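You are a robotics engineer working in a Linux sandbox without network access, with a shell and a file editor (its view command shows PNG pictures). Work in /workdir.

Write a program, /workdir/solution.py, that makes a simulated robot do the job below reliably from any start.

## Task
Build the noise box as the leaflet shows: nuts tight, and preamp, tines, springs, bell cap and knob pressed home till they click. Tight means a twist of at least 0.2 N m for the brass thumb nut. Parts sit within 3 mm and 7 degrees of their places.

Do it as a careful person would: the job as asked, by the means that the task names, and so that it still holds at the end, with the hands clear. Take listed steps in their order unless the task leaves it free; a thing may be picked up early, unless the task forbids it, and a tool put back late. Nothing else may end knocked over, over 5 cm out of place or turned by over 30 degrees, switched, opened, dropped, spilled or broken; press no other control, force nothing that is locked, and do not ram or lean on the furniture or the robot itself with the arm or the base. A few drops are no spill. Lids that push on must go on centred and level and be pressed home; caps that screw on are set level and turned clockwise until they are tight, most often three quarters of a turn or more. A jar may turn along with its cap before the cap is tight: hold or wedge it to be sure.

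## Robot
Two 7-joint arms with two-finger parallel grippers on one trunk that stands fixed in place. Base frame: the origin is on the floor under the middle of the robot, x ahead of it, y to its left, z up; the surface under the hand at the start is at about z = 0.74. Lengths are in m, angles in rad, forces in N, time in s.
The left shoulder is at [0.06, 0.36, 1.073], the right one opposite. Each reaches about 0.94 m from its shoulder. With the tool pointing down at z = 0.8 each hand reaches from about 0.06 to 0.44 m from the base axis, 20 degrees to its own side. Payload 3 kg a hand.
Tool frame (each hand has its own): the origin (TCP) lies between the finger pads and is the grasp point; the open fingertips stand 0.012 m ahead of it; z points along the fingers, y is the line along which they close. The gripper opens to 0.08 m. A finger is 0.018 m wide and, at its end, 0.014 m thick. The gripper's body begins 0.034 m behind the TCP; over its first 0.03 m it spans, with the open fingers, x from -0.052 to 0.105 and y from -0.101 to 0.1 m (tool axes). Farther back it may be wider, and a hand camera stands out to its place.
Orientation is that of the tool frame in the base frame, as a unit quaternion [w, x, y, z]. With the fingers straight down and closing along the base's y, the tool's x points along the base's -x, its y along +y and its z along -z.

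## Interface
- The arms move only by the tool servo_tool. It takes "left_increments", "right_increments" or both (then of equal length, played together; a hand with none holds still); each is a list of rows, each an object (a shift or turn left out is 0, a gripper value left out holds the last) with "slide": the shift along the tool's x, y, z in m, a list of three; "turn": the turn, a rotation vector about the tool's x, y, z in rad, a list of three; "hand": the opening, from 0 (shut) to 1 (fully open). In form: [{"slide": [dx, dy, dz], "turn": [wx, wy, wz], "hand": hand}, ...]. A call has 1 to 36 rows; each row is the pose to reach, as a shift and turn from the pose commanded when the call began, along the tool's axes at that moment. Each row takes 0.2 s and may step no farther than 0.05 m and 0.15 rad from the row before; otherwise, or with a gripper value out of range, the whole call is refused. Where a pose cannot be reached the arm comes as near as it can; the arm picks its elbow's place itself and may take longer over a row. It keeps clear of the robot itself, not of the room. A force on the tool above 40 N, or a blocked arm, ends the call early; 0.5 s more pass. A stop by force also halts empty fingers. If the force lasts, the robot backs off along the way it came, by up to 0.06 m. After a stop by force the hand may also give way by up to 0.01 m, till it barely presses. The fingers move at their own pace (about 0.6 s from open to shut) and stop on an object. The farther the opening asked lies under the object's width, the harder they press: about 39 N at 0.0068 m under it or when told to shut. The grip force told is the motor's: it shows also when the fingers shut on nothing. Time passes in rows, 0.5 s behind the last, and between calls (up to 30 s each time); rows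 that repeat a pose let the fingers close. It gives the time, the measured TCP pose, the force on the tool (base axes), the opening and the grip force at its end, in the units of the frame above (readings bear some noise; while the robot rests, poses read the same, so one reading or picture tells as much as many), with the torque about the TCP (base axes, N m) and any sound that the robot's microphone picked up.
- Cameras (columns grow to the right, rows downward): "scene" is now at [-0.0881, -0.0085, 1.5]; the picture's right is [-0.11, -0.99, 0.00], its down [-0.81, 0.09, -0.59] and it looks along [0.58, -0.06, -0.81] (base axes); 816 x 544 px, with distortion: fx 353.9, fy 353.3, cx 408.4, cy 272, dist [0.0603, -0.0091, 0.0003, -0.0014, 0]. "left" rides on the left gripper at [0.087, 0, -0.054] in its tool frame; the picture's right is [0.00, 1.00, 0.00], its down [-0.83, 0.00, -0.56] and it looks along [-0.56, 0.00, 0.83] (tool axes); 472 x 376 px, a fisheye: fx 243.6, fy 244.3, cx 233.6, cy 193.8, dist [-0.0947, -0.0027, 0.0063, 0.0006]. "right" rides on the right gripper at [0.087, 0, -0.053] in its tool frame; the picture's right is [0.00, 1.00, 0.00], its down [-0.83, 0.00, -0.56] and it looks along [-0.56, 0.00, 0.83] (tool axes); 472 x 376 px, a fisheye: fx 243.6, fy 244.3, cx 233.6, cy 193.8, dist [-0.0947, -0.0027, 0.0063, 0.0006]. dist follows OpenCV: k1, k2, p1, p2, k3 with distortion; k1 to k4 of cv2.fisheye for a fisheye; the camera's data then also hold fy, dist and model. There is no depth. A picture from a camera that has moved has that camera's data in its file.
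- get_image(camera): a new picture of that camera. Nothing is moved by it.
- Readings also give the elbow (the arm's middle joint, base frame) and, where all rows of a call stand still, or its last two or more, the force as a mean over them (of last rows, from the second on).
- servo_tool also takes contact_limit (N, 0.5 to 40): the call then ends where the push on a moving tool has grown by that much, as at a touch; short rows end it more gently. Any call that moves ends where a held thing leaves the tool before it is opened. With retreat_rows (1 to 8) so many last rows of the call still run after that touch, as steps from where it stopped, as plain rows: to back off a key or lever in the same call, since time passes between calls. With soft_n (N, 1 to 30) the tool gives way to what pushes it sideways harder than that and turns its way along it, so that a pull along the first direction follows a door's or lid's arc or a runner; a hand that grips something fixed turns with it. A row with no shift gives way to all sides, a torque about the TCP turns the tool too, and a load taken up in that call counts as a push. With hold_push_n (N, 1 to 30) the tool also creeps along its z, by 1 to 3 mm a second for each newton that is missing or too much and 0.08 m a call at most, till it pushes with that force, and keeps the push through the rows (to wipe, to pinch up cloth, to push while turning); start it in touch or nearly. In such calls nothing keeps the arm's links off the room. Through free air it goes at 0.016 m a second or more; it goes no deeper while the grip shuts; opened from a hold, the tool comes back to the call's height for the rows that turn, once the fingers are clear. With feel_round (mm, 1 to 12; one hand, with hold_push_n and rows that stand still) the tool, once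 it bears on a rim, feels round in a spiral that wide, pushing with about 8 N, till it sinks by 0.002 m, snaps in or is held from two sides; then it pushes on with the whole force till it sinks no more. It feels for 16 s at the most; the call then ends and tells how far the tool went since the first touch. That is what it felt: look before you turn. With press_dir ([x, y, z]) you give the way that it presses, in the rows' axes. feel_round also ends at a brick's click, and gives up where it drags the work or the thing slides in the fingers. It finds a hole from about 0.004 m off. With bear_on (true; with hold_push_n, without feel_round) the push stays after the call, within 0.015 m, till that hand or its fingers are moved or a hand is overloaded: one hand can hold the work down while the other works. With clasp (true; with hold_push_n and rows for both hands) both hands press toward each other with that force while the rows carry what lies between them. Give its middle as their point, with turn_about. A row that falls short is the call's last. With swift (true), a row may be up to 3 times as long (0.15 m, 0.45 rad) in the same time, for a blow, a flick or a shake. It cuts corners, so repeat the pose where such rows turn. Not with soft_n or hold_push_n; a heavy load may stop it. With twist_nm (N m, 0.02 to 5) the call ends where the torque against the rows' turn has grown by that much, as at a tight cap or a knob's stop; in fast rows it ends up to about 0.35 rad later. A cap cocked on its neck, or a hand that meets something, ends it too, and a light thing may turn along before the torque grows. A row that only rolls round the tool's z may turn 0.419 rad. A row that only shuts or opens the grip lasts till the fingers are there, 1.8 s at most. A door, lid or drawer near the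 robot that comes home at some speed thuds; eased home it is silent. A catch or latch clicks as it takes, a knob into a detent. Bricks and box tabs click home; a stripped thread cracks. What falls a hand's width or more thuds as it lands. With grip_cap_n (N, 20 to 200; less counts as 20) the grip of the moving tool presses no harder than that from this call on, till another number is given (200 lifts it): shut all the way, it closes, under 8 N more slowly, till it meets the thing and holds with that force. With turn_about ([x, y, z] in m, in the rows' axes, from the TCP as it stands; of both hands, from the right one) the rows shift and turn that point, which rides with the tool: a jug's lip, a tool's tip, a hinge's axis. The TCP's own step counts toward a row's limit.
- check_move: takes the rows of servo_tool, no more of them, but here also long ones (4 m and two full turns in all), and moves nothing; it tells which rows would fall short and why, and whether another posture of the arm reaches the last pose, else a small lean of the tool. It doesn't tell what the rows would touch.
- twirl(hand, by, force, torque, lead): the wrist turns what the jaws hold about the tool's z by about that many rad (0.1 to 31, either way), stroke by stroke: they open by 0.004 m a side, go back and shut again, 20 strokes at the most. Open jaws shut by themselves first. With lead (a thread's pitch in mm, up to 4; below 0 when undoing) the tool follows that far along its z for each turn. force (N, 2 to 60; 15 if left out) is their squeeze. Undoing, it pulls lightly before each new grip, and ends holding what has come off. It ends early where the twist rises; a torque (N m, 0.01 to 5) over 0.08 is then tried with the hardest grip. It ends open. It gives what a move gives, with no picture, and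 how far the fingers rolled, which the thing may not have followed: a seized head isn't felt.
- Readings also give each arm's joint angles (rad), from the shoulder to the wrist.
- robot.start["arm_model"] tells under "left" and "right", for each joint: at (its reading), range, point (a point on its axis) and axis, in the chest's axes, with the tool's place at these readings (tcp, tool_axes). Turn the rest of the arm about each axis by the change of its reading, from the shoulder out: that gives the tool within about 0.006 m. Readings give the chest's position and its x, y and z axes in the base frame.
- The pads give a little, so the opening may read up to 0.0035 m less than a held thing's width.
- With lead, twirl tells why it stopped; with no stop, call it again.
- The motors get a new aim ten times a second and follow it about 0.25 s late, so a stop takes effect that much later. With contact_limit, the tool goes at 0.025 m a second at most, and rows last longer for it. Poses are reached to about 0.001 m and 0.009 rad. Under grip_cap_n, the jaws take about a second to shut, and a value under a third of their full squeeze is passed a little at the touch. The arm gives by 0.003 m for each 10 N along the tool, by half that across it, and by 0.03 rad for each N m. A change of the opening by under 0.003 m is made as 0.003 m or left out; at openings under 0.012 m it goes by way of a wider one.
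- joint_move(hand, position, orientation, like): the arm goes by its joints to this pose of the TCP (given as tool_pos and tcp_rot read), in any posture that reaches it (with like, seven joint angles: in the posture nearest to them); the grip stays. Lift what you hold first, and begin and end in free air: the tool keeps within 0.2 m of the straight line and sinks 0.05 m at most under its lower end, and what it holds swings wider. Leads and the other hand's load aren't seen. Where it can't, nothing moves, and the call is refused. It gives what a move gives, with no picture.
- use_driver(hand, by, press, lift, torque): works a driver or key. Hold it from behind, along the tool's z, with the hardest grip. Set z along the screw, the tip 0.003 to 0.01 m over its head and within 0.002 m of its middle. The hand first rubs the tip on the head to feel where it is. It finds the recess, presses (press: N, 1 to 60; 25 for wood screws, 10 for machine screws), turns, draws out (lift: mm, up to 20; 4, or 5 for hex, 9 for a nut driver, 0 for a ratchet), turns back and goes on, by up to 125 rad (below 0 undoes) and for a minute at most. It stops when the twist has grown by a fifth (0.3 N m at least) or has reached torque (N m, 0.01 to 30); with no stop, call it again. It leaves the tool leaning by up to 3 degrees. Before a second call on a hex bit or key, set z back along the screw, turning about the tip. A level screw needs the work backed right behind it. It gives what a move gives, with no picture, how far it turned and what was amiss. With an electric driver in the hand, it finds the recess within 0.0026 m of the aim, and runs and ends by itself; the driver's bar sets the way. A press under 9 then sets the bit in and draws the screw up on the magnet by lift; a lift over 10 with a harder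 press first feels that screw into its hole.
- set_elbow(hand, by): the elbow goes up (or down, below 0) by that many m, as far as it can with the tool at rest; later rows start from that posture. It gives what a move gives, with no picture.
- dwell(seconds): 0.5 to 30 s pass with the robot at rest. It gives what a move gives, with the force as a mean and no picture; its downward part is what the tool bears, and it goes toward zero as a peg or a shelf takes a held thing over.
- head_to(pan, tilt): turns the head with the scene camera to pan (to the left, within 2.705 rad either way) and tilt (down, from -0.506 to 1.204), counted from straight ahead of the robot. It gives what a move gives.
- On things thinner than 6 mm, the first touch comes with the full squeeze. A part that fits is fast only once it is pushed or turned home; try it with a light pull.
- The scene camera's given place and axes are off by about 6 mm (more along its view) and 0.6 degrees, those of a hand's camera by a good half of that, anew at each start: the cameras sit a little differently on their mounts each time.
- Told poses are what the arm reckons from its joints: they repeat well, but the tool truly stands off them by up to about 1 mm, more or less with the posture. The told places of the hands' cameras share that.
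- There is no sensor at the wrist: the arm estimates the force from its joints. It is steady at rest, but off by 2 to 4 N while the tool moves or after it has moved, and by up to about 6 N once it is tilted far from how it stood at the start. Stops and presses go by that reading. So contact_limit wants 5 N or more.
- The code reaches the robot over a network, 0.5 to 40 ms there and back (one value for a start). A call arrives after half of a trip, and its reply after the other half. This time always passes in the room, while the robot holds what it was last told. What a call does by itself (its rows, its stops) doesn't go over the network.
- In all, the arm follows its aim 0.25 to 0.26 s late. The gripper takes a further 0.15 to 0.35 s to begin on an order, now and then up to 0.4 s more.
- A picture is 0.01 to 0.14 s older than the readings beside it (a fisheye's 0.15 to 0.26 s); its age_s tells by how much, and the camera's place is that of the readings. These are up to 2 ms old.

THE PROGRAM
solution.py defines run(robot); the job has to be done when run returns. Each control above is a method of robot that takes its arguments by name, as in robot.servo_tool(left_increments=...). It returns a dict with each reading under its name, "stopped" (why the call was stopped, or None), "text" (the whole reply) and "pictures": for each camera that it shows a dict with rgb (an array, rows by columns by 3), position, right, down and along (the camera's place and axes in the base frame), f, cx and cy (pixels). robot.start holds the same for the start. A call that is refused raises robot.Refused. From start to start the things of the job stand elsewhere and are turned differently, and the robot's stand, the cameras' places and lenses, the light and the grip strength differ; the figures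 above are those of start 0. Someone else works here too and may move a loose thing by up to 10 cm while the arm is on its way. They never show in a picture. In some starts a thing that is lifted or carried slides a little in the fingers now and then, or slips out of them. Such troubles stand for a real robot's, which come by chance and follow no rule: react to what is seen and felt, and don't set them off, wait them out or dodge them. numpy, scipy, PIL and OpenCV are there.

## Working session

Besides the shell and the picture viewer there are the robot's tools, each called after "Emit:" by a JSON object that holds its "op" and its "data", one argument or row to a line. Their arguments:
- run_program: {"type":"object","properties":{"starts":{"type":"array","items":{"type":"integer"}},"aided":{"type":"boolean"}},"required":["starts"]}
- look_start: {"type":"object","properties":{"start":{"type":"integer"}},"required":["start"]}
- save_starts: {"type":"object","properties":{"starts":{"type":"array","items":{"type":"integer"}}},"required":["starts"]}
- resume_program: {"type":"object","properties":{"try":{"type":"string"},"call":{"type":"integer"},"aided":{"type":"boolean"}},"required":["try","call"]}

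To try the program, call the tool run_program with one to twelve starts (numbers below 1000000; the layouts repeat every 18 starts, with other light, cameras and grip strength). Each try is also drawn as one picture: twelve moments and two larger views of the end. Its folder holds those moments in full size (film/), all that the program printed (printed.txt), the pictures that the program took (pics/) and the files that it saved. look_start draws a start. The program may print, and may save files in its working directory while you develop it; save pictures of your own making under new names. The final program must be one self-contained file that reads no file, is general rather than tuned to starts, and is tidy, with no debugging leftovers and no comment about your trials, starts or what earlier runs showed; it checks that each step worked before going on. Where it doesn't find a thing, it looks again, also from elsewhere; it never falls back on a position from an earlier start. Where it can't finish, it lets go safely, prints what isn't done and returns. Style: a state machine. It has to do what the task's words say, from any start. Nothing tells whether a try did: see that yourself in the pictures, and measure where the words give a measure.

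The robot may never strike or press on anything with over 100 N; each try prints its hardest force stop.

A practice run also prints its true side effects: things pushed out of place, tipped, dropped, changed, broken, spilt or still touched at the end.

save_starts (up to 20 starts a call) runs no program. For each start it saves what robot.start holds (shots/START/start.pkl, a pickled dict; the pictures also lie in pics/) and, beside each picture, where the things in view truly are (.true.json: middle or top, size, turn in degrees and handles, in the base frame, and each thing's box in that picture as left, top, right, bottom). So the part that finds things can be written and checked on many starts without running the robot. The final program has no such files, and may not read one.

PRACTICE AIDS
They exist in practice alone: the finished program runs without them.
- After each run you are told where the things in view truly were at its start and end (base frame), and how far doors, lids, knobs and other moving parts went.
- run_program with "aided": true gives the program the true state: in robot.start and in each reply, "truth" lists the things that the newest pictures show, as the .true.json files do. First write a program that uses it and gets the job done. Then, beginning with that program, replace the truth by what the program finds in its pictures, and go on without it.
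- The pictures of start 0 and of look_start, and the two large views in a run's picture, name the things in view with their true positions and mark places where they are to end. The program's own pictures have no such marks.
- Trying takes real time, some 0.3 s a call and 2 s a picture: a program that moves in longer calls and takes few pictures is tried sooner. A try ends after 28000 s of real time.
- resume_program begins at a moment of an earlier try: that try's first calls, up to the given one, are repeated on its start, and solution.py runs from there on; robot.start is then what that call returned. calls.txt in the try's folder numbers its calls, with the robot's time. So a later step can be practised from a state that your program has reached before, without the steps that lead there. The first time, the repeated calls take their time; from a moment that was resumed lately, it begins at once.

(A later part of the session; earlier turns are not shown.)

```bash
cd /workdir; cat dev/src/30_view.py dev/src/40_fit.py dev/src/42_search.py dev/src/50_terrain.py dev/src/52_kinds.py
```

```text
# ------------------------------------------------------------------------------------- pictures

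EYE = MM * np.array([87.0, 0.0, -54.0])
MAT_BLUE = np.array([80, 110, 143], np.float32)
ANY_HUE = (-90, 400)
PAINTS = {  # ranges of hue, saturation and value in a balanced picture
    "mat": ((203, 218), (0.3, 0.62), (50, 400)),
    "wood": ((25, 40), (0.16, 0.54), (105, 400)),
    "walnut": ((-15, 27), (0.13, 0.6), (25, 175)),
    "brass": ((34, 62), (0.38, 1.1), (35, 400)),
    "copper": ((8, 28), (0.45, 1.1), (35, 400)),
    "teal": ((171, 199), (0.27, 1.1), (35, 400)),
    "red": ((-14, 13), (0.48, 1.1), (45, 400)),
    "orange": ((15, 29), (0.53, 1.1), (60, 400)),
    "yellow": ((38, 62), (0.5, 1.1), (100, 400)),
    "green": ((85, 169), (0.3, 1.1), (35, 400)),
    "blue": ((219, 246), (0.3, 1.1), (50, 400)),
    "purple": ((252, 312), (0.24, 1.1), (45, 400)),
    "black": (ANY_HUE, (-0.1, 1.1), (-20, 72)),
    "steel": (ANY_HUE, (-0.1, 0.27), (55, 400)),
    "white": (ANY_HUE, (-0.1, 0.24), (165, 900)),
    "paper": (ANY_HUE, (-0.1, 0.2), (110, 900)),
}


def finger_corners(opening):
    """Boxes round the parts of the two fingers, as corners in the tool frame."""
    inner = opening / 2 / MM
    sections = [(12, 9, inner, inner + 14), (-7, 9, inner, inner + 14),
                (-22, 10.5, inner + 3, inner + 27), (-34, 10.5, inner + 3, inner + 27)]
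    rings = [MM * np.array([[x, y, z] for x in (-half, half) for y in (near, far)])
             for z, half, near, far in sections]
    return [np.vstack(pair) * [1, side, 1] for pair in zip(rings, rings[1:]) for side in (-1, 1)]


class Mount:
    """How a camera truly sits, as seen from where it is said to sit, and its colour gains."""

    def __init__(self):
        self.offset, self.gain = np.zeros(6), np.ones(3, np.float32)


class View:
    """One picture with its camera model and the mask of the pixels that show the room."""

    def __init__(self, picture, mount, tool=None, opening=0.0):
        axes = np.array([picture["right"], picture["down"], picture["along"]]).T
        self.told, self.mount, self.tool = pose(nearest_rotation(axes), picture["position"]), mount, tool
        self.focal = np.array([picture["f"], picture.get("fy", picture["f"])])
        self.middle = np.array([picture["cx"], picture["cy"]])
        self.dist, self.fisheye = picture["dist"], picture["model"] == "fisheye"
        self.image = cv2.GaussianBlur(np.asarray(picture["rgb"], np.float32), (0, 0), 0.6)
        self.mask = np.ones(self.image.shape[:2], np.float32)
        if tool is not None:
            self.mask_gripper(opening)
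        self.balance()

    @property
    def pose(self):
        return self.told @ displacement(self.mount.offset)

    def mask_gripper(self, opening):
        v, u = np.indices(self.mask.shape)
        off = np.stack([u, v], -1) - self.middle
        self.mask[np.linalg.norm(off / self.focal, axis=-1) > 0.92] = 0
        edge = self.project(apply(self.tool, MM * np.array([[22, y, -33] for y in span(-105, 105, 10)])))
        self.mask[v > np.interp(u, *edge[np.argsort(edge[:, 0])].T) - 6] = 0
        for corners in finger_corners(opening):
            outline = cv2.convexHull(self.project(apply(self.tool, corners)).round().astype(np.int32))
            cv2.fillConvexPoly(self.mask, outline, 0)
        self.mask = cv2.erode(self.mask, np.ones((5, 5)), borderValue=0)

    def balance(self):
        """Evens out light and colour cast by the blue of the mat."""
        red, green, blue = np.moveaxis(self.image, -1, 0)
        on_mat = (self.mask > 0) & (blue > 1.35 * red) & (blue > 1.12 * green) & (blue > 45)
        if on_mat.mean() > 0.02:
            self.mount.gain = MAT_BLUE / np.median(self.image[on_mat], 0)
        self.image *= self.mount.gain

    def layers(self, pixels, paints, blur):
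        """At the pixels: the blurred picture, and likewise the mask and two paints' likeness."""
        size = np.array(self.mask.shape[::-1])
        flat = pixels.reshape(-1, 2)[::7]
        low = np.clip(flat.min(0) - 3 * blur - 4, 0, size - 8).astype(int)
        high = np.clip(flat.max(0) + 3 * blur + 5, low + 8, size).astype(int)
        window = np.s_[low[1]:high[1], low[0]:high[0]]
        image = self.image[window]
        planes = cv2.merge([self.mask[window], likeness(image, paints[0]), likeness(image, paints[-1])])
        return [sample(cv2.GaussianBlur(layer, (0, 0), blur), pixels - low) for layer in (image, planes)]

    def pixels(self, points):
        """Pixels of points that are given in the camera's frame."""
        x, y, z = np.moveaxis(points, -1, 0)
        k = self.dist
        if self.fisheye:
            r = np.hypot(x, y) + 1e-9
            angle = np.arctan2(r, z)
            s = angle * angle
            scale = angle * (1 + s * (k[0] + s * (k[1] + s * (k[2] + s * k[3])))) / r
            u, v = x * scale, y * scale
        else:
            x, y = (np.clip(c / np.maximum(z, MM), -1.6, 1.6) for c in (x, y))
            s = x * x + y * y
            scale = 1 + s * (k[0] + s * (k[1] + s * k[4]))
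            u = x * scale + 2 * k[2] * x * y + k[3] * (s + 2 * x * x)
            v = y * scale + 2 * k[3] * x * y + k[2] * (s + 2 * y * y)
        return np.stack([u, v], -1) * self.focal + self.middle

    def project(self, points):
        return self.pixels(apply(inverse(self.pose), points))

    def shows(self, points):
        return sample(self.mask, self.project(points)[None])[0] > 0.99


def likeness(image, paint):
    """For each pixel, how well it matches a paint, from 0 to 1."""
    hue, saturation, value = cv2.split(cv2.cvtColor(image, cv2.COLOR_RGB2HSV))
    hue[hue > 320] -= 360
    match = 0.5
    for plane, (low, high), softness in zip((hue, saturation, value), PAINTS[paint], (6, 0.12, 30)):
        match = np.minimum(match, np.minimum(plane - low, high - plane) / softness)
    return np.maximum(match + 0.5, 0)


def sample(image, pixels, method=cv2.INTER_LINEAR):
    return cv2.remap(image, pixels.astype(np.float32), None, method)


# -------------------------------------------------------------------------------------- fitting

def leeway(shifts, turns):
    """Standard deviations of a pose, from millimetres and degrees."""
    return np.concatenate([MM * np.ones(3) * shifts, DEG * np.ones(3) * turns])


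def hidden(points, eye, body, depth):
    """Which points lie behind the body, as seen from the eye."""
    sight = unit(eye - points)
    nearest = ((body.centre - points) * sight).sum(1)
    near = gap(points + np.maximum(nearest, 0)[:, None] * sight, body.centre) < body.shape.radius + 2 * MM
    steps = np.arange(-1, 1, 1.5 * MM / body.shape.radius) * body.shape.radius
    steps = np.maximum(nearest[near, None] + steps, 1.5 * MM)
    rays = points[near, None] + sight[near, None] * steps[..., None]
    near[near] = body.shape.depth(apply(inverse(body.pose), rays)).max(1) > depth
    return near


def edge_samples(body, view, others):
    """The edge samples that a view shows: points, ways across and shades in the body's frame."""
    eye = place(view.pose)
    points, across, shown, _ = (a[0] for a in body.shape.edges(apply(inverse(body.pose), eye[None])))
    seen = apply(body.pose, points)
    shown &= view.shows(seen)
    for blocker in [body] + [other for other in others if other is not body]:
        shown[shown] = ~hidden(seen[shown], eye, blocker, 0.3 * MM if blocker is body else -1.2 * MM)
    return points[shown], across[shown], body.shape.shades[shown]


def find_edges(view, pixels, normals, shades, reach):
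    """How far along each normal the picture has an edge, and how clear it is from 0 to 1."""
    offsets = np.arange(-reach - 1.25, reach + 1.3, 0.5)
    line = pixels[:, None] + normals[:, None] * offsets[:, None]
    beside = normals[:, None, ::-1] * [1, -1]
    profile = sum(sample(view.image, line + side * beside, cv2.INTER_CUBIC) for side in (-0.9, 0, 0.9)) / 3
    change = profile[:, :-3] - profile[:, 3:]
    strength = np.where(shades[:, None] == 0, gap(change, 0), shades[:, None] * change.sum(-1) / 1.7)
    before, here, after = strength[:, :-2], strength[:, 1:-1], strength[:, 2:]
    offsets = offsets[1:-4] + 0.75
    merit = np.where((here >= before) & (here >= after), np.sqrt(np.maximum(here, 0)), 0)
    best = np.arange(len(pixels)), (merit * np.exp(-0.6 * (offsets / reach) ** 2)).argmax(1)
    fine = 0.25 * (before - after)[best] / np.minimum((before - 2 * here + after)[best], -1e-3)
    return offsets[best[1]] + np.clip(fine, -0.5, 0.5), merit[best] ** 4 / (merit[best] ** 4 + 150)


def refine(body, views, spread, frame=None, others=(), reaches=(3, 2, 1.5, 1.5), calibrate=False):
    """Moves a body till its edges lie on those in the views; returns the share that was found.

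    The body may stray from its pose by about spread, along and about the axes of frame. Each of
    several views has a little play; with calibrate their common mount is fitted as well.
    """
    frame = body.frame if frame is None else frame
    rest, mount = inverse(frame) @ body.pose, views[0].mount
    cameras = [view.told if calibrate else view.pose for view in views]
    play = leeway(0.3, 0.1) if len(views) > 1 else leeway(0.001, 0.001)
    spread = np.array([spread, leeway(4, 0.25) if calibrate else leeway(0.001, 0.001)] + [play] * len(views))
    x, share = np.zeros_like(spread), 0.0
    x[1] = calibrate * mount.offset
    nudges = 1e-5 * np.vstack([np.zeros(12), np.eye(12)])
    for number, reach in enumerate(reaches):
        if number % 3 == 0:
            samples = [edge_samples(body, view, others) for view in views]
        rows = []
        for k, (view, camera, (points, across, shades)) in enumerate(zip(views, cameras, samples), 2):
            if len(points):
                eyes = camera @ displacement(x[1] + x[k] + nudges[:, 6:])
                relative = inverse(eyes) @ frame @ displacement(x[0] + nudges[:, :6]) @ rest
                pixels = view.pixels(apply(relative, points))
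                normals = unit(view.pixels(apply(relative[0], points + 0.1 * MM * across)) - pixels[0])
                slopes = ((pixels[1:] - pixels[0]) * normals).sum(-1).T / 1e-5
                J = np.zeros((len(points), *x.shape))
                J[:, 0], J[:, 1], J[:, k] = slopes[:, :6], slopes[:, 6:], slopes[:, 6:]
                rows.append((J.reshape(len(J), -1), *find_edges(view, pixels[0], normals, shades, reach)))
        if not rows:
            return 0.0
        J, miss, weight = (np.concatenate(column) for column in zip(*rows))
        stiffness, step = spread.ravel() ** -2.0, np.zeros(x.size)
        for _ in range(5):
            trust = 2 * weight / (1 + ((miss - J @ step) / (0.3 * reach)) ** 2) / max(1.0, reach / 2) ** 2
            step = np.linalg.solve(J.T * trust @ J + np.diag(stiffness), J.T * trust @ miss - stiffness * x.ravel())
        x += step.reshape(x.shape)
        share = np.sum(weight * (np.abs(miss - J @ step) < 0.8)) / max(len(miss), 25)
        body.pose = frame @ displacement(x[0]) @ rest
        if calibrate:
            mount.offset = x[1].copy()
    return share

def resemblance(shape, poses, views, width):
    """How well each pose explains the views, from contrast and colour on both sides of its edges."""
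    total, count, paints = 0.0, 1e-6, shape.paints + 1
    for view in views:
        relative = (inverse(view.pose) @ poses).astype(np.float32)
        points, across, shown, outline = shape.edges(place(inverse(relative)).astype(np.float32))
        blur = 0.4 * width * view.focal[0] / np.median(gap(apply(relative, shape.centre[None]), 0))
        sides = np.concatenate([points - width * across, points + width * across], 1)
        image, planes = view.layers(view.pixels(apply(relative, sides)), shape.colours, blur)
        (inner, outer), (inside, outside) = np.split(image, 2, 1), np.split(planes, 2, 1)
        contrast = gap(inner, outer)
        paint = (inside - 0.7 * outside)[:, np.arange(len(paints)), paints]
        weight = shown * np.where(outline, 1.0, 0.4)
        seen = weight * inside[..., 0] * outside[..., 0]
        total += (seen * (contrast / (contrast + 35) + outline * paint)).sum(1)
        count += np.maximum(seen.sum(1), 0.6 * weight.sum(1))
    return total / count


def climb(shape, poses, views, width, freedom, middle, oddness=lambda poses: 0.0):
    """Improves the likeliest of many poses by ever smaller random steps about middle; best first."""
    sketch = shape.sketch()
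    merit = resemblance(sketch, poses, views, width) - oddness(poses)
    for keep, scale in ((24, 1.0), (16, 0.75), (10, 0.55), (6, 0.4), (4, 0.25)):
        poses = poses[np.argsort(-merit)[:keep]]
        steps = DICE.normal(size=(len(poses), 240 // keep, 6)) * freedom * scale
        steps *= DICE.random(steps.shape) < 0.6
        steps[:, 0] = 0
        trials = (poses[:, None] @ middle @ displacement(steps) @ inverse(middle)).reshape(-1, 4, 4)
        merit = resemblance(sketch, trials, views, max(width * scale, 1.3 * MM)) - oddness(trials)
        best = merit.reshape(len(poses), -1).argmax(1) + np.arange(len(poses)) * steps.shape[1]
        poses, merit = trials[best], merit[best]
    return poses[np.argsort(-merit)]


def upright_print(body, views, lines, shade):
    """How much better the lettering on a body's top reads as it is than turned half round."""
    sheet, top = np.zeros((96, 176), np.float32), body.shape.cloud[:, 2].max()
    for text, left, right, low, high in lines:
        ink = cv2.putText(np.zeros((90, 600), np.uint8), text, (10, 60), cv2.FONT_HERSHEY_SIMPLEX, 1.5, 255, 7)
        x, y, w, h = cv2.boundingRect(ink)
        box = sheet[round(48 - 4 * high):round(48 - 4 * low), round(88 + 4 * left):round(88 + 4 * right)]
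        box[:] = cv2.resize(ink[y:y + h, x:x + w], box.shape[::-1], interpolation=cv2.INTER_AREA)
    sheet = cv2.GaussianBlur(sheet, (0, 0), 2.5)
    pattern = shade * (sheet - sheet[::-1, ::-1]).ravel()
    y, x = grid(47.5 - np.arange(96), np.arange(176) - 87.5)
    points = apply(body.pose, np.stack([x * MM / 4, y * MM / 4, top + 0 * x], 1))
    return sum(sample(view.image, view.project(points)[None])[0, :, 0] @ pattern / np.abs(pattern).sum()
               for view in views if view.shows(points[pattern != 0]).all())

# -------------------------------------------------------------------------------------- terrain

TABLE, MAT_THICKNESS = 0.74, 9 * MM


class Terrain:
    """A height map of the bench and of the bodies on it, widened by margins on demand."""

    CELL, COARSE, CORNER, SIZE = 2 * MM, 4, (-0.1, -1.0), (640, 920)

    def __init__(self, height):
        self.height, self.widened = height, {0: height}

    @classmethod
    def bench(cls, mat, explored):
        """The table round the mat, with room for all that is not yet explored, and walls."""
        ahead, left = (cls.CORNER[k] + (np.arange(cls.SIZE[k]) + 0.5) * cls.CELL - mat[k, 3] for k in (0, 1))
        x, y = (ahead[:, None] * mat[0, k] + left * mat[1, k] for k in (0, 1))
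        height = mat[2, 3] - MAT_THICKNESS * ((np.abs(x) > 0.4) | (np.abs(y) > 0.16))
        if not explored:
            height += (np.abs(x) < 0.6) * np.maximum(0.13 * (y > -0.2), np.minimum(2.2 * (y - 0.2), 0.28))
        return cls((height + 2.0 * ((x > 0.62) | (y > 0.5))).astype(np.float32))

    def plus(self, clouds):
        height = self.height.copy()
        for cloud in clouds:
            cloud = cloud[np.argsort(cloud[:, 2])]
            cell = self.cells(cloud)
            height[cell] = np.maximum(height[cell], cloud[:, 2])
        return Terrain(height)

    def cells(self, points, step=1):
        return tuple(np.clip(((points[..., k] - self.CORNER[k]) / self.CELL).astype(int), 0, self.SIZE[k] - 1) // step
                     for k in (0, 1))

    def above(self, points, margin):
        """Heights of the points over the highest thing within margin millimetres of each."""
        step = self.COARSE if margin > 12 else 1
        if margin not in self.widened:
            height = self.height.reshape(self.SIZE[0] // step, step, -1, step).max((1, 3))
            reach = round(margin * MM / self.CELL / step)
            disc = np.hypot(*(np.indices((2 * reach + 1,) * 2) - reach)) < reach + 0.45
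            self.widened[margin] = cv2.dilate(height, disc.astype(np.uint8))
        return points[..., 2] - self.widened[margin][self.cells(points, step)]

    def in_sight(self, eyes, target, start):
        """Whether nothing stands between each eye and the target, from start away from it."""
        steps = np.arange(start, start + 0.14, 3 * MM)
        rays = target + unit(eyes - target)[:, None] * steps[:, None]
        return self.above(rays, 4).min(1) > 0

    def under_balls(self, centres):
        """The gaps that balls of the size of the arm's links leave."""
        return np.minimum.reduce([self.above(centres, margin) - height * MM
                                  for margin, height in ((40, 75), (64, 63), (72, 39))])

    def crowding(self, tools, closed, opened):
        """How hemmed in the hand is at each pose as its fingers move; infinite where it collides."""
        cost = np.where(tools[:, 2, 2] < -0.5, 0.0, np.inf)
        fingers = np.vstack([solid.skin(7 * MM) for solid in finger_solids(closed, opened)])
        tests = ((fingers[fingers[:, 2] > 0.011], [(2, 2, np.inf)]), (PALM_POINTS[::11], [(4, 4, np.inf)]),
                 (fingers, [(2, 2, np.inf), (4, 3, 0.4), (6, 3.5, 0.25), (10, 3.5, 0.1)]),
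                 (PALM_POINTS, [(4, 4, np.inf), (8, 7, 0.5), (12, 12, 0.25), (24, 12, 0.1)]))
        for points, limits in tests:
            free = np.flatnonzero(cost < np.inf)
            for batch in np.array_split(free, 1 + len(free) * len(points) // 50000):
                placed = apply(tools[batch].astype(np.float32), points.astype(np.float32))
                for margin, height, penalty in reversed(limits):
                    near = self.above(placed, margin).min(1, initial=1) < height * MM
                    batch, placed = batch[near], placed[near]
                    cost[batch] += penalty
        return cost


def finger_solids(closed, opened):
    """The room that the fingers take as they move between two openings, in the tool frame."""
    solids = []
    for half, inset, thickness, low, high in ((9, 0, 14, -8, 12), (10, 3, 21, -20, -13), (10, 3, 27, -32, -21)):
        near, far = closed / 2 / MM + inset, opened / 2 / MM + thickness
        solids += [Solid((half, (far - near) / 2), low, high, (0, side * (far + near) / 2)) for side in (-1, 1)]
    return solids


PALM = [Solid((22, 101), -44, -34), Solid((32, 101), -100, -46), Solid((14, 21), -80, -47, (-38, 0)),
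        Solid((19, 14), -80, -56, (49, 0)), Solid((21, 24), -90, -45, (89, 0)), cylinder(52, -150, -100)]
PALM_POINTS = np.vstack([solid.skin(step * MM) for solid, step in zip(PALM, (10, 14, 10, 10, 10, 22))])
HAND_HULL = np.vstack([solid.skin(24 * MM) for solid in (
    Solid((32, 101), -100, -34), Solid((81, 24), -90, -45, (29, 0)), Solid((9, 48), -20, 12))])


# ---------------------------------------------------------------------------------------- parts

@dataclass
class Hold:
    """Where the pads may press, in millimetres: across a width along y, and between two heights.

    That holds in each of the frames, with the tool swung about y by up to sway degrees.
    """

    width: float
    low: float
    high: float
    frames: tuple = (np.eye(4),)
    sway: int = 180


@dataclass(eq=False)
class Kind:
    """A kind of thing: its shape, how to spot it, how it tends to lie and how to hold it.

    Its sign is a patch of the paints that is size wide and lies that high on its axis. It leans by
    up to lean degrees, and is stable up to tipping degrees. Standing, it is raised over the ground
    within a range. Its twin is a pose that looks alike.
    """

    name: str
    shape: Shape
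    paints: tuple
    height: float
    size: float
    holds: tuple = ()
    count: int = 1
    lean: float = 50.0
    tipping: float = 28.0
    raised: tuple = (0, 0)
    round: bool = True
    tumbles: bool = True
    twin: np.ndarray = None
    lettering: tuple = None


def mirrored(axis, height=0.0):
    return along(Z, height * MM) @ turn(axis, math.pi) @ along(Z, -height * MM)


CROSSWISE, LENGTHWISE = (tuple(turn(Z, np.array([yaw, yaw + 180]) * DEG)) for yaw in (0, 90))
BY_THE_BRIDGE = Hold(18, 2, 18, tuple(along(Y, 10 * MM) @ CROSSWISE), 30)
END_TO_END = Hold(59, -8, 8, tuple(along(Z, 29.5 * MM) @ turn(X, 90 * DEG) @ CROSSWISE), 0)
CASE = Kind("case", case_shape(), ("walnut",), 25, 150, lean=0, round=False, tumbles=False, twin=mirrored(Z))
BOARD = Kind("soundboard", board_shape(), ("wood", "walnut"), 0, 190, (BY_THE_BRIDGE,),
             lean=12, tipping=3, raised=(0, 9), round=False, tumbles=False, twin=mirrored(Z))
BELL = Kind("bell", bell_shape(), ("copper",), 12, 44, (Hold(47.8, 0, 16),), lean=35)
PREAMP = Kind("preamp", preamp_shape(), ("green",), 12, 36,
              (Hold(44, 0, 19, CROSSWISE), Hold(30, 0, 19, LENGTHWISE)), round=False, twin=mirrored(Z),
              lettering=([("PRE", -9, 8.8, 1.6, 8.4), ("AMP", -10, 10, -8.3, -1.6)], 1))
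PUCK = Kind("microphone puck", puck_shape(), ("teal",), 14, 44, (Hold(36, 0, 23),))
BATTERY = Kind("battery", battery_shape(), ("black", "yellow"), 12, 44,
               (Hold(26, 0, 17, CROSSWISE), Hold(49, 0, 17, LENGTHWISE)), round=False, twin=mirrored(Z),
               lettering=([("Ionbury", -18.5, 6, -3.3, 3.2), ("9 V", 8.5, 18.6, -1.8, 3.2)], -1))
TINE = [Kind(f"{colour} tine", tine_shape(colour), (colour,), 28, 16, (Hold(5, length - 24, length),),
             lean=0, tipping=-1, raised=(3, 3)) for colour, length in TINES.items()]
NUT = Kind("thumb nut", nut_shape(), ("brass",), 9, 24, (Hold(25, 4, 14),), 4, lean=65, twin=mirrored(X, 9))
KNOB = Kind("knob", plain_shape(12, 17, "black"), ("black",), 10, 24, (Hold(24, 0, 15),), twin=mirrored(X, 8.5))
SPRING = Kind("spring", spring_shape(), ("black",), 7, 19, (Hold(17.4, 30, 59), END_TO_END), 3, lean=0, tipping=3)
CAP = Kind("bell cap", plain_shape(8, 14, "white"), ("white",), 8, 16, (Hold(16, 0, 12),), twin=mirrored(X, 7))
LOOSE = [BOARD, BELL, PREAMP, PUCK, BATTERY, *TINE, NUT, KNOB, SPRING, CAP]
MAT, LEAFLET = mat_shape(), leaflet_shape()
```

```bash
cd /workdir; cat dev/src/55_survey.py dev/src/60_arm.py
```

```text
# ---------------------------------------------------------------------------------------- world

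SURE, PLAUSIBLE = 1.6, 1.15


class Chart:
    """Views laid onto the table round a frame, to spot things by their colours."""

    CELL = 2.5 * MM

    def __init__(self, views, frame, x, y, ground=None):
        across, away = np.meshgrid(np.arange(*x, self.CELL), np.arange(*y, self.CELL))
        self.points, self.views, self.sheets = apply(frame, np.dstack([across, away, 0 * away])), views, {}
        if ground is not None:
            self.points[..., 2] -= ground.above(self.points, 0)

    def lay(self, height):
        """Each view with its pixels and their weights, at that height over the chart."""
        if height not in self.sheets:
            points, self.sheets[height] = self.points + height * Z, []
            for view in self.views:
                pixels, eye = view.project(points).astype(np.float32), place(view.pose)
                weight = sample(view.mask, pixels) * (eye[2] - points[..., 2]) ** 5 / gap(points, eye) ** 7
                self.sheets[height].append((view, pixels, weight.astype(np.float32)))
        return self.sheets[height]

    def likeness(self, paint, height, known=()):
        """A paint's likeness, averaged over the views, leaving out the known bodies."""
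        total, weights = 0.0, 1e-3
        for view, pixels, weight in self.lay(height):
            match = likeness(view.image, paint)
            for body in known:
                tips = body.shape.tips - body.shape.centre
                outline = view.project(apply(body.frame, tips + 2.5 * MM * unit(tips)))
                cv2.fillConvexPoly(match, cv2.convexHull(outline.round().astype(np.int32)), 0)
            total, weights = total + weight * sample(match, pixels), weights + weight
        return total / weights

    def spot(self, kind, known, count):
        """Where a kind's sign shows most strongly."""
        height, strength = (30 if kind.height > 20 else 10) * MM, 1.0
        for paint in kind.paints:
            match = self.likeness(paint, height, known)
            narrow, wide = (cv2.GaussianBlur(match, (0, 0), part * kind.size * MM / self.CELL) for part in (0.28, 0.8))
            strength = strength * np.maximum(narrow - wide, 0) ** (1 / len(kind.paints))
        seeds = []
        while len(seeds) < count and strength.max() > 0.03:
            peak = self.points[np.unravel_index(strength.argmax(), strength.shape)]
            seeds.append(peak + height * Z)
            strength[gap(self.points, peak) < kind.size * MM] = 0
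        return seeds

    def mat(self):
        """The pose of the mat, x to the right and y away, or None if too little of it shows."""
        blue = cv2.morphologyEx((self.likeness("mat", 0.0) > 0.4).astype(np.uint8), cv2.MORPH_OPEN, np.ones((7, 7)))
        _, labels, stats, _ = cv2.connectedComponentsWithStats(blue)
        patches = 1 + np.flatnonzero(stats[1:, cv2.CC_STAT_AREA] * self.CELL ** 2 > 0.01)
        points = self.points[np.isin(labels, patches)]
        if len(points) * self.CELL ** 2 < 0.08:
            return None
        middle, (length, width), angle = cv2.minAreaRect(points[:, :2].astype(np.float32))
        angle = (angle + 90 * (width > length)) % 180 - 180
        return shift([*middle, points[0, 2]]) @ turn(Z, angle * DEG) if max(length, width) > 0.7 else None


def best_views(point, views, bodies, count=3):
    """The views that show a point from nearby and with nothing in between."""
    clear = [view for view in views if view.shows(point[None])[0]
             and not any(hidden(point[None], place(view.pose), body, 0)[0] for body in bodies)]
    return sorted(clear, key=lambda view: gap(place(view.pose), point))[:count]


class Finder:
    """Finds how a thing of some kind lies on the ground."""

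    def __init__(self, kind, ground, views, others=()):
        self.kind, self.shape, self.ground, self.views, self.others = kind, kind.shape, ground, views, others

    def footing(self, poses):
        """How high each pose floats over where it would rest, and whether the ground is flat there."""
        tips = apply(poses, self.shape.tips)
        clearance = self.ground.above(tips, 0)
        low, high = MM * np.multiply.outer(self.kind.raised, tilt(poses) < 45 * DEG)
        lowest = clearance.min(-1)
        flat = np.ptp(tips[..., 2] - self.ground.above(tips, 4), axis=-1) + np.ptp(tips[..., 2] - clearance, axis=-1)
        return lowest - np.clip(lowest, low, high), (flat < 2 * MM) & (high == low)

    def oddness(self, poses):
        afloat, flat = self.footing(poses)
        slant = np.abs((tilt(poses) + math.pi / 4) % (math.pi / 2) - math.pi / 4) * flat
        return (0.4 * np.clip((np.abs(afloat) - MM) / (8 * MM), 0, 1) + 0.3 * np.minimum(slant / (15 * DEG), 1)
                + 0.1 * (tilt(poses) > 125 * DEG))

    def guesses(self, seed, scatter, count=1000):
        """Random poses on the ground with the sign near the seed: level, leaning or tumbled."""
        way = DICE.integers(0, 9 if self.kind.tumbles else 4, count) // 2
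        lean = np.select([way == 0, way == 1, way == 4], [0, self.kind.lean * DEG * DICE.random(count), math.pi],
                         math.pi / 2 + DICE.normal(0, 8 * DEG, count))
        first, second = DICE.uniform(0, math.tau, (2, count))
        second = np.where(way > 1, second - second % (math.pi / 2), second)
        poses = shift(seed + DICE.normal(0, scatter, (count, 3))) @ turn(Z, first) @ turn(X, lean) @ turn(Z, second)
        poses = poses @ along(Z, -self.kind.height * MM)
        return along(Z, -self.footing(poses)[0]) @ poses

    def likely_poses(self, seed):
        width = 2.0 * MM + 0.05 * self.shape.radius
        spin = width / self.shape.radius / DEG
        sway = min(spin, self.kind.lean + 90 * self.kind.tumbles)
        freedom = leeway([width / MM, width / MM, min(width / MM, 2.5)], [sway, sway, spin]) * 0.8
        return climb(self.shape, self.guesses(seed, 1.2 * width), self.views, width, freedom,
                     shift(self.shape.centre), self.oddness)[:2]

    def locate(self, seed, hints=()):
        """The likeliest body with its sign near the seed, and how convincing it is."""
        best, merit = None, -np.inf
        for _ in range(3):
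            poses = [*self.likely_poses(seed), *hints]
            if self.kind.twin is not None:
                poses += [guess @ self.kind.twin for guess in poses]
            best, merit = max([(best, merit)] + [self.judge(guess) for guess in poses], key=lambda pair: pair[1])
            if not 0.9 < merit < SURE:
                break
            seed, hints = place(best.pose @ along(Z, self.kind.height * MM)), ()
        if self.kind.lettering and upright_print(best, self.views, *self.kind.lettering) < 0:
            best.pose = best.pose @ self.kind.twin
        return best, merit

    def judge(self, guess):
        """Fits a body closely, level if it may well stand so, and tells how convincing it is."""
        free = self.fit(guess, leeway(3, 5))
        if tilt(free[0].pose) > 40 * DEG or self.kind is BOARD:
            return free
        level = shift(free[0].centre) @ turn(Z, heading(free[0].pose)) @ shift(-self.shape.centre)
        level = self.fit(along(Z, -self.footing(level)[0]) @ level, leeway([3, 3, 0.5], [0.1, 0.1, 5]))
        return level if level[1] + 0.12 > free[1] or tilt(free[0].pose) < 3 * DEG else free

    def fit(self, guess, spread):
        body = Body(self.shape, guess, self.kind)
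        share, poses = refine(body, self.views, spread, others=self.others), body.pose[None]
        return body, share + (resemblance(self.shape.sketch(), poses, self.views, 1.5 * MM) - self.oddness(poses))[0]


class World:
    """What is known of the bench and of the things on it."""

    def __init__(self, mat):
        self.mat, self.bench = mat, Terrain.bench(mat, explored=False)
        self.case, self.leaflet = Body(CASE.shape, mat, CASE), None
        self.clutter, self.loose, self.fitted = [], [], []

    @property
    def assembly(self):
        return [self.case, *self.fitted]

    @property
    def host(self):
        """The part of the box that shows best."""
        return next((body for body in self.fitted if body.kind is BOARD), self.case)

    @property
    def bodies(self):
        return self.assembly + self.loose

    def bodies_but(self, body):
        return [other for other in self.bodies if other is not body]

    def ground(self):
        """What loose things may lie on."""
        return self.bench.plus(apply(body.pose, body.shape.cloud) for body in self.assembly)

    def terrain(self, without=None):
        """All that is in the way."""
        bodies = [body for body in [self.leaflet, *self.bodies] if body not in (None, without)]
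        return self.bench.plus([apply(body.pose, body.shape.cloud) for body in bodies] + self.clutter)

    def chart(self, views, ground=None):
        return Chart(views, self.mat, (-0.58, 0.58), (-0.188, 0.29), ground)

    def find_box(self, views, count=2500):
        """Finds the box anew, wherever it stands on the mat."""
        host = self.host
        spots = apply(self.mat, DICE.uniform([-0.25, -0.12, 0], [0.25, 0.12, 0], (count, 3)))
        spots[:, 2] = host.pose[2, 3]
        poses = shift(spots) @ turn(Z, heading(host.pose) + DICE.uniform(-30, 30, count) * DEG)
        for width in (12, 4):
            freedom = leeway([width, width, 2], [0, 0, width / 3])
            poses = climb(host.shape, poses, views, width * MM, freedom, np.eye(4))
        self.move_box(shift([*poses[0, :2, 3], host.pose[2, 3]]) @ turn(Z, heading(poses[0])))

    def move_box(self, host_pose):
        change = host_pose @ inverse(self.host.pose)
        for body in self.assembly:
            body.pose = change @ body.pose

    def explore(self, views):
        """Measures the mat, the leaflet, the loose things and the rack and battens."""
        level = along(Z, self.case.pose[2, 3] - self.mat[2, 3]) @ self.mat
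        seen = Chart(views, level, (-0.5, 0.5), (-0.24, 0.24)).mat()
        mat = Body(MAT, level if seen is None else seen)
        refine(mat, views, leeway([5, 5, 0.1], [0.02, 0.02, 1]), others=[self.case], reaches=(4, 3, 2, 1.5))
        self.mat, self.bench = mat.pose, Terrain.bench(mat.pose, explored=True)
        self.find_leaflet(views)
        self.find(LOOSE, views, self.bench, [self.case])
        chart = Chart(views, self.mat, (-0.395, 0.395), (-0.155, 0.155))
        wood = (chart.likeness("wood", 12 * MM, self.bodies) > 0.3).astype(np.uint8)
        points = chart.points[cv2.morphologyEx(wood, cv2.MORPH_OPEN, np.ones((2, 2))) > 0]
        self.clutter.append(points + 18 * MM * Z)

    def find_leaflet(self, views):
        lean, count, found = turn(X, 60 * DEG), 1500, []
        views = best_views(place(self.mat @ along(Y, 0.22)), views, [], 4)
        for _ in range(4):
            feet = DICE.uniform([-0.12, 0.2, -MAT_THICKNESS], [0.12, 0.38, -MAT_THICKNESS], (count, 3))
            poses = self.mat @ shift(feet) @ turn(Z, DICE.uniform(-25, 25, count) * DEG) @ lean
            found.append(climb(LEAFLET, poses, views, 9 * MM, leeway([14, 8, 0], [0, 0, 2.5]), inverse(lean))[0])
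        merits = resemblance(LEAFLET, np.array(found), views, 4 * MM)
        self.leaflet = Body(LEAFLET, found[merits.argmax()])

    def track(self, views, carried=()):
        """Follows the box, which may slide, with all that it bears; returns the share that was found."""
        host = self.host
        seen, others = Body(host.shape, host.pose), [*self.bodies_but(host), *carried]
        share = refine(seen, views, leeway([4, 4, 0.1], [0.02, 0.02, 2]), None, others, (7, 5, 3, 2, 1.5, 1.5))
        if share > 0.3:
            self.move_box(seen.pose)
        if host is not self.case:
            refine(self.case, views, leeway([0.4, 0.4, 0.02], [0.02, 0.02, 0.15]), None, [host, *others], (2, 1.5))
        return share

    def review(self, part, views):
        """Measures a part's neighbours anew, and looks for those that have gone or come."""
        ground = self.ground()
        for body in self.loose[:]:
            near = best_views(body.centre, views, self.bodies_but(body))
            if body is not part and len(near) > 1 and gap(body.centre, part.centre) < 0.1 + body.shape.radius:
                seen, merit = Finder(body.kind, ground, near, self.bodies_but(body)).judge(body.pose)
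                if merit > PLAUSIBLE:
                    body.pose = seen.pose
                elif merit < 0.8:
                    self.loose.remove(body)
                    self.find([body.kind], views, ground, self.assembly)

    def lookalikes(self):
        """The fitted parts that a loose one might be taken for."""
        return [body for body in self.fitted if body.kind is not BOARD]

    def footprint(self, board):
        """Room for the battens that the soundboard may have hidden."""
        points = apply(board.pose, board.shape.hull)
        return points * [1, 1, 0] + (self.mat[2, 3] + 9 * MM) * Z

    def missing(self, kind):
        return kind.count - sum(body.kind is kind for body in self.bodies)

    def find(self, kinds, views, ground, ignored):
        """Adds the missing things of some kinds that the views show, apart from ignored bodies."""
        chart, doubtful = self.chart(views, ground), []

        def accept(body):
            if self.missing(body.kind) and not any(overlap(body, other) for other in self.loose + ignored):
                self.loose.append(body)

        for kind in kinds:
            known = [self.leaflet, *self.loose, *ignored]
            for seed in chart.spot(kind, known, self.missing(kind) + 5):
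                near = best_views(seed, views, self.bodies)
                if near and self.missing(kind):
                    body, merit = Finder(kind, ground, near, self.bodies).locate(seed)
                    if merit > SURE:
                        accept(body)
                    elif merit > PLAUSIBLE:
                        doubtful.append((merit, body))
        for _, body in sorted(doubtful, key=lambda pair: -pair[0]):
            accept(body)


def overlap(body, other):
    return max(b.shape.depth(apply(inverse(b.pose), apply(a.pose, a.shape.hull))).max()
               for a, b in ((body, other), (other, body))) > 2.4 * MM or gap(body.centre, other.centre) < 12 * MM


def calibrate(case, views):
    """Fits a camera's mount together with the case, taking in one view after the other."""
    for count in range(2, len(views)):
        refine(case, views[:count], leeway([10, 10, 0.1], [0.02, 0.02, 3]), reaches=(9, 6, 4), calibrate=True)
    return refine(case, views, leeway([5, 5, 0.3], [0.02, 0.02, 2]), reaches=(7, 5, 4, 3, 2, 1.5), calibrate=True)


def fit_in_hand(part, view, touching):
    """Measures how a part sits in the fingers: it may have swung, and slid down or, if touching, aside."""
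    closing = unit(view.tool[:3, 1] * [1, 1, 0])
    frame = pose(np.stack([np.cross(closing, Z), closing, Z], 1), place(view.tool @ along(Z, 5 * MM)))
    slide, swing = grid(span(-12, 12, 1.5) * MM, span(-16, 16, 2) * DEG)
    poses = frame @ along(X if touching else Z, slide) @ turn(Y, swing) @ inverse(frame) @ part.pose
    moved = Body(part.shape, poses[resemblance(part.shape.sketch(), poses, [view], 1.5 * MM).argmax()])
    shifts, sway = [2, 1, 0.15] if touching else [0.2, 1, 2], 0.3 if tilt(part.pose) < 2 * DEG else 2
    firm = refine(part, [view], leeway(shifts, [0.3, sway, 0.5]), frame, reaches=(4, 3, 2, 1.5, 1.5))
    slipped = refine(moved, [view], leeway(shifts, [0.3, 2, 0.5]), frame, reaches=(4, 3, 2, 1.5, 1.5))
    if slipped > firm + 0.1:
        part.pose = moved.pose
    return firm, slipped


# ----------------------------------------------------------------------------------------- arms

class Arm:
    """One arm: its readings, its camera, and moves that keep clear of the terrain."""

    OPEN, STIFFNESS = 0.08, 2900.0

    def __init__(self, robot, side):
        self.robot, self.side, self.mount = robot, side, Mount()
        self.kinematics = Kinematics(robot.start, side)
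        outward = 1 if side == "left" else -1
        self.parking = np.array([0.4 * outward, -0.75, 0, 2.2, 0, 1.2, self.kinematics.rest[6]])
        self.other, self.load, self.clicked = None, np.zeros((0, 3)), False
        self.read(robot.start)
        self.last_free = self.q

    def read(self, reply):
        w, x, y, z = reply[f"{self.side}_tcp_rot"]
        self.tool = pose(Rotation.from_quat([x, y, z, w]).as_matrix(), reply[f"{self.side}_tool_pos"])
        self.q = np.array(reply[f"{self.side}_joint angles"])
        self.force = np.array(reply[f"{self.side}_contact_force"])
        self.opening = reply[f"{self.side}_opening"]
        self.stopped = reply.get("stopped") or ""
        self.clicked |= any(sound in str(reply.get("heard")) for sound in ("snap", "click"))
        self.short = any("out of reach" in key for key in reply)

    def look(self):
        self.read(self.robot.dwell(seconds=0.5))
        picture = self.robot.get_image(camera=self.side)["pictures"][self.side]
        return View(picture, self.mount, self.tool, self.opening)

    def play(self, rows, **options):
        self.read(self.robot.servo_tool(**{f"{self.side}_increments": rows}, **options))

    def slide(self, goal, step=0.04, opening=None, **options):
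        """Moves the tool in a straight line; tells whether it got there without a stop."""
        change = inverse(self.tool) @ goal
        slide, twist = place(change), rotation_vector(change[:3, :3])
        count = min(36, max(1, math.ceil(max(gap(slide, 0) / step, gap(twist, 0) / 0.14))))
        hand = {} if opening is None else {"hand": min(1.0, opening / self.OPEN)}
        self.play([{"slide": (slide * k / count).tolist(), "turn": (twist * k / count).tolist(), **hand}
                   for k in range(1, count + 1)], **options)
        return not self.stopped and not self.short

    def go(self, goal, **options):
        if not self.slide(goal, **options) and (self.stopped or gap(place(self.tool), place(goal)) > 0.005):
            raise Trouble(self.stopped or f"the {self.side} arm falls short")

    def rise(self, height, **options):
        self.go(along(Z, height) @ self.tool, **options)

    def lower(self, height):
        """Sinks slowly by a height or till it touches."""
        if not self.slide(along(Z, -height) @ self.tool, 2 * MM, contact_limit=7) and "as was asked" not in self.stopped:
            raise Trouble(self.stopped or f"the {self.side} arm falls short")

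    def press(self, force, **options):
        """Pushes straight down, and takes the push off again."""
        self.play([{"slide": [0, 0, 0]}] * 6, hold_push_n=force, press_dir=(-self.tool[2, :3]).tolist(), **options)
        if self.force[2] > 5:
            self.slide(along(Z, self.force[2] / self.STIFFNESS) @ self.tool, 5 * MM)

    def roll(self, angle, opening, **options):
        """Sets the fingers, then turns the hand about its axis."""
        count = math.ceil(abs(angle) / 0.41)
        self.play([{"turn": [0, 0, angle * k / count], "hand": opening / self.OPEN} for k in range(count + 1)],
                  **options)

    def grip(self, opening, **options):
        self.play([{"hand": min(1.0, opening / self.OPEN)}], **options)

    def swing(self, q):
        """Goes to a posture by the joints."""
        goal = self.kinematics.forward(q[None])[0][0]
        x, y, z, w = Rotation.from_matrix(goal[:3, :3]).as_quat().tolist()
        self.read(self.robot.joint_move(hand=self.side, position=place(goal).tolist(),
                                        orientation=[w, x, y, z], like=q.tolist()))
        if self.stopped:
            raise Trouble(self.stopped)
        self.last_free = self.q

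    def back_out(self):
        """Gets the hand up from wherever it is stuck."""
        if not self.slide(along(Z, 0.05) @ self.tool, 0.01) and "blocked" in self.stopped:
            self.swing(self.last_free)

    @property
    def parked(self):
        return np.abs(self.q - self.parking)[:6].max() < 0.35

    def room(self, q, terrain, other):
        """The least gap between the arm's links and the robot or the terrain."""
        balls = self.kinematics.balls(q)
        room = self.kinematics.room(balls, self.other.kinematics.balls(other[None]))
        return np.minimum(room, terrain.under_balls(balls[:, 6:11]).min(1))

    def postures(self, goals, terrain, lift=0.0):
        """The best posture for each goal that also allows a lift, and its cost."""
        kinematics, count = self.kinematics, len(goals)
        seeds = np.vstack([kinematics.seeds(goals, swivel) for swivel in (0.0, 0.8, -0.8)])
        goals = np.tile(goals, (3, 1, 1))
        q, reached = kinematics.solve(goals, seeds)
        high, lifted = kinematics.solve(along(Z, lift) @ goals, q, False, 5)
        room = np.minimum(*(self.room(k, terrain, self.other.parking) for k in (q, high)))
        cost = np.maximum(kinematics.strain(q)[0], kinematics.strain(high)[0])
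        cost += 20 * np.maximum(0.03 - room, 0) + 0.04 * np.abs(q - self.q).max(1)
        cost = np.where(reached & lifted & (room > 0), cost, np.inf).reshape(3, count)
        return q.reshape(3, count, 7)[cost.argmin(0), np.arange(count)], cost.min(0) + 0.1 * (not self.other.parked)

    def best_posture(self, goals, costs, terrain, lift=0.0):
        """The cheapest of the goals to reach: its cost, the goal and the posture."""
        keep = np.argsort(costs)[:60]
        q, strain = self.postures(goals[keep], terrain, lift)
        best = np.argmin(costs[keep] + strain)
        return costs[keep][best] + strain[best], goals[keep][best], q[best]

    def way_is_clear(self, postures, terrain, margin):
        path = np.vstack([np.linspace(a, b, 4 + int(np.abs(b - a).max() / 0.06))
                          for a, b in zip(postures, postures[1:])])
        points = apply(self.kinematics.forward(path)[0], np.vstack([HAND_HULL, self.load]))
        room = self.room(path, terrain, self.other.q)
        return terrain.above(points, margin).min() > 0.7 * margin * MM and room.min() > min(room[0], 0) - 0.01

    def raised(self, q):
        """Heights by which the tool can rise from a posture, with the postures there."""
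        heights = np.array([0, 0.03, 0.06, 0.1, 0.14, 0.2])
        goals = along(Z, heights) @ self.kinematics.forward(q[None])[0]
        high, reached = self.kinematics.solve(goals, np.tile(q, (len(heights), 1)), False, 10)
        return [(0.0, q)] + list(zip(heights[1:][reached[1:]], high[1:][reached[1:]]))

    def route(self, q, terrain):
        """The lowest clear way to a posture: the rise at first, postures to pass, and the descent."""
        high = self.kinematics.rest - [0, 0.45, 0, 0.1, 0, -0.1, 0]
        ways = itertools.product(self.raised(self.q), ([], [high], [self.parking]), self.raised(q))
        ways = sorted(ways, key=lambda way: way[0][0] + way[2][0] + 0.25 * len(way[1]))
        for margin, ((rise, first), stations, (descent, last)) in itertools.product((24, 14), ways):
            if self.way_is_clear([first, *stations, last], terrain, margin):
                return rise, [*stations, last], descent
        raise Trouble(f"the {self.side} arm finds no way")

    def travel(self, q, terrain, goal=None):
        """Brings the arm to a posture by a way that is clear, and the tool to the goal under it."""
        if q is not self.parking:
            self.other.park(terrain)
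        rise, postures, descent = self.route(q, terrain)
        if rise:
            self.rise(rise)
        for posture in postures:
            self.swing(posture)
        if descent or goal is not None:
            self.go(along(Z, -descent) @ self.tool if goal is None else goal)

    def park(self, terrain):
        if not self.parked:
            self.travel(self.parking, terrain)
```

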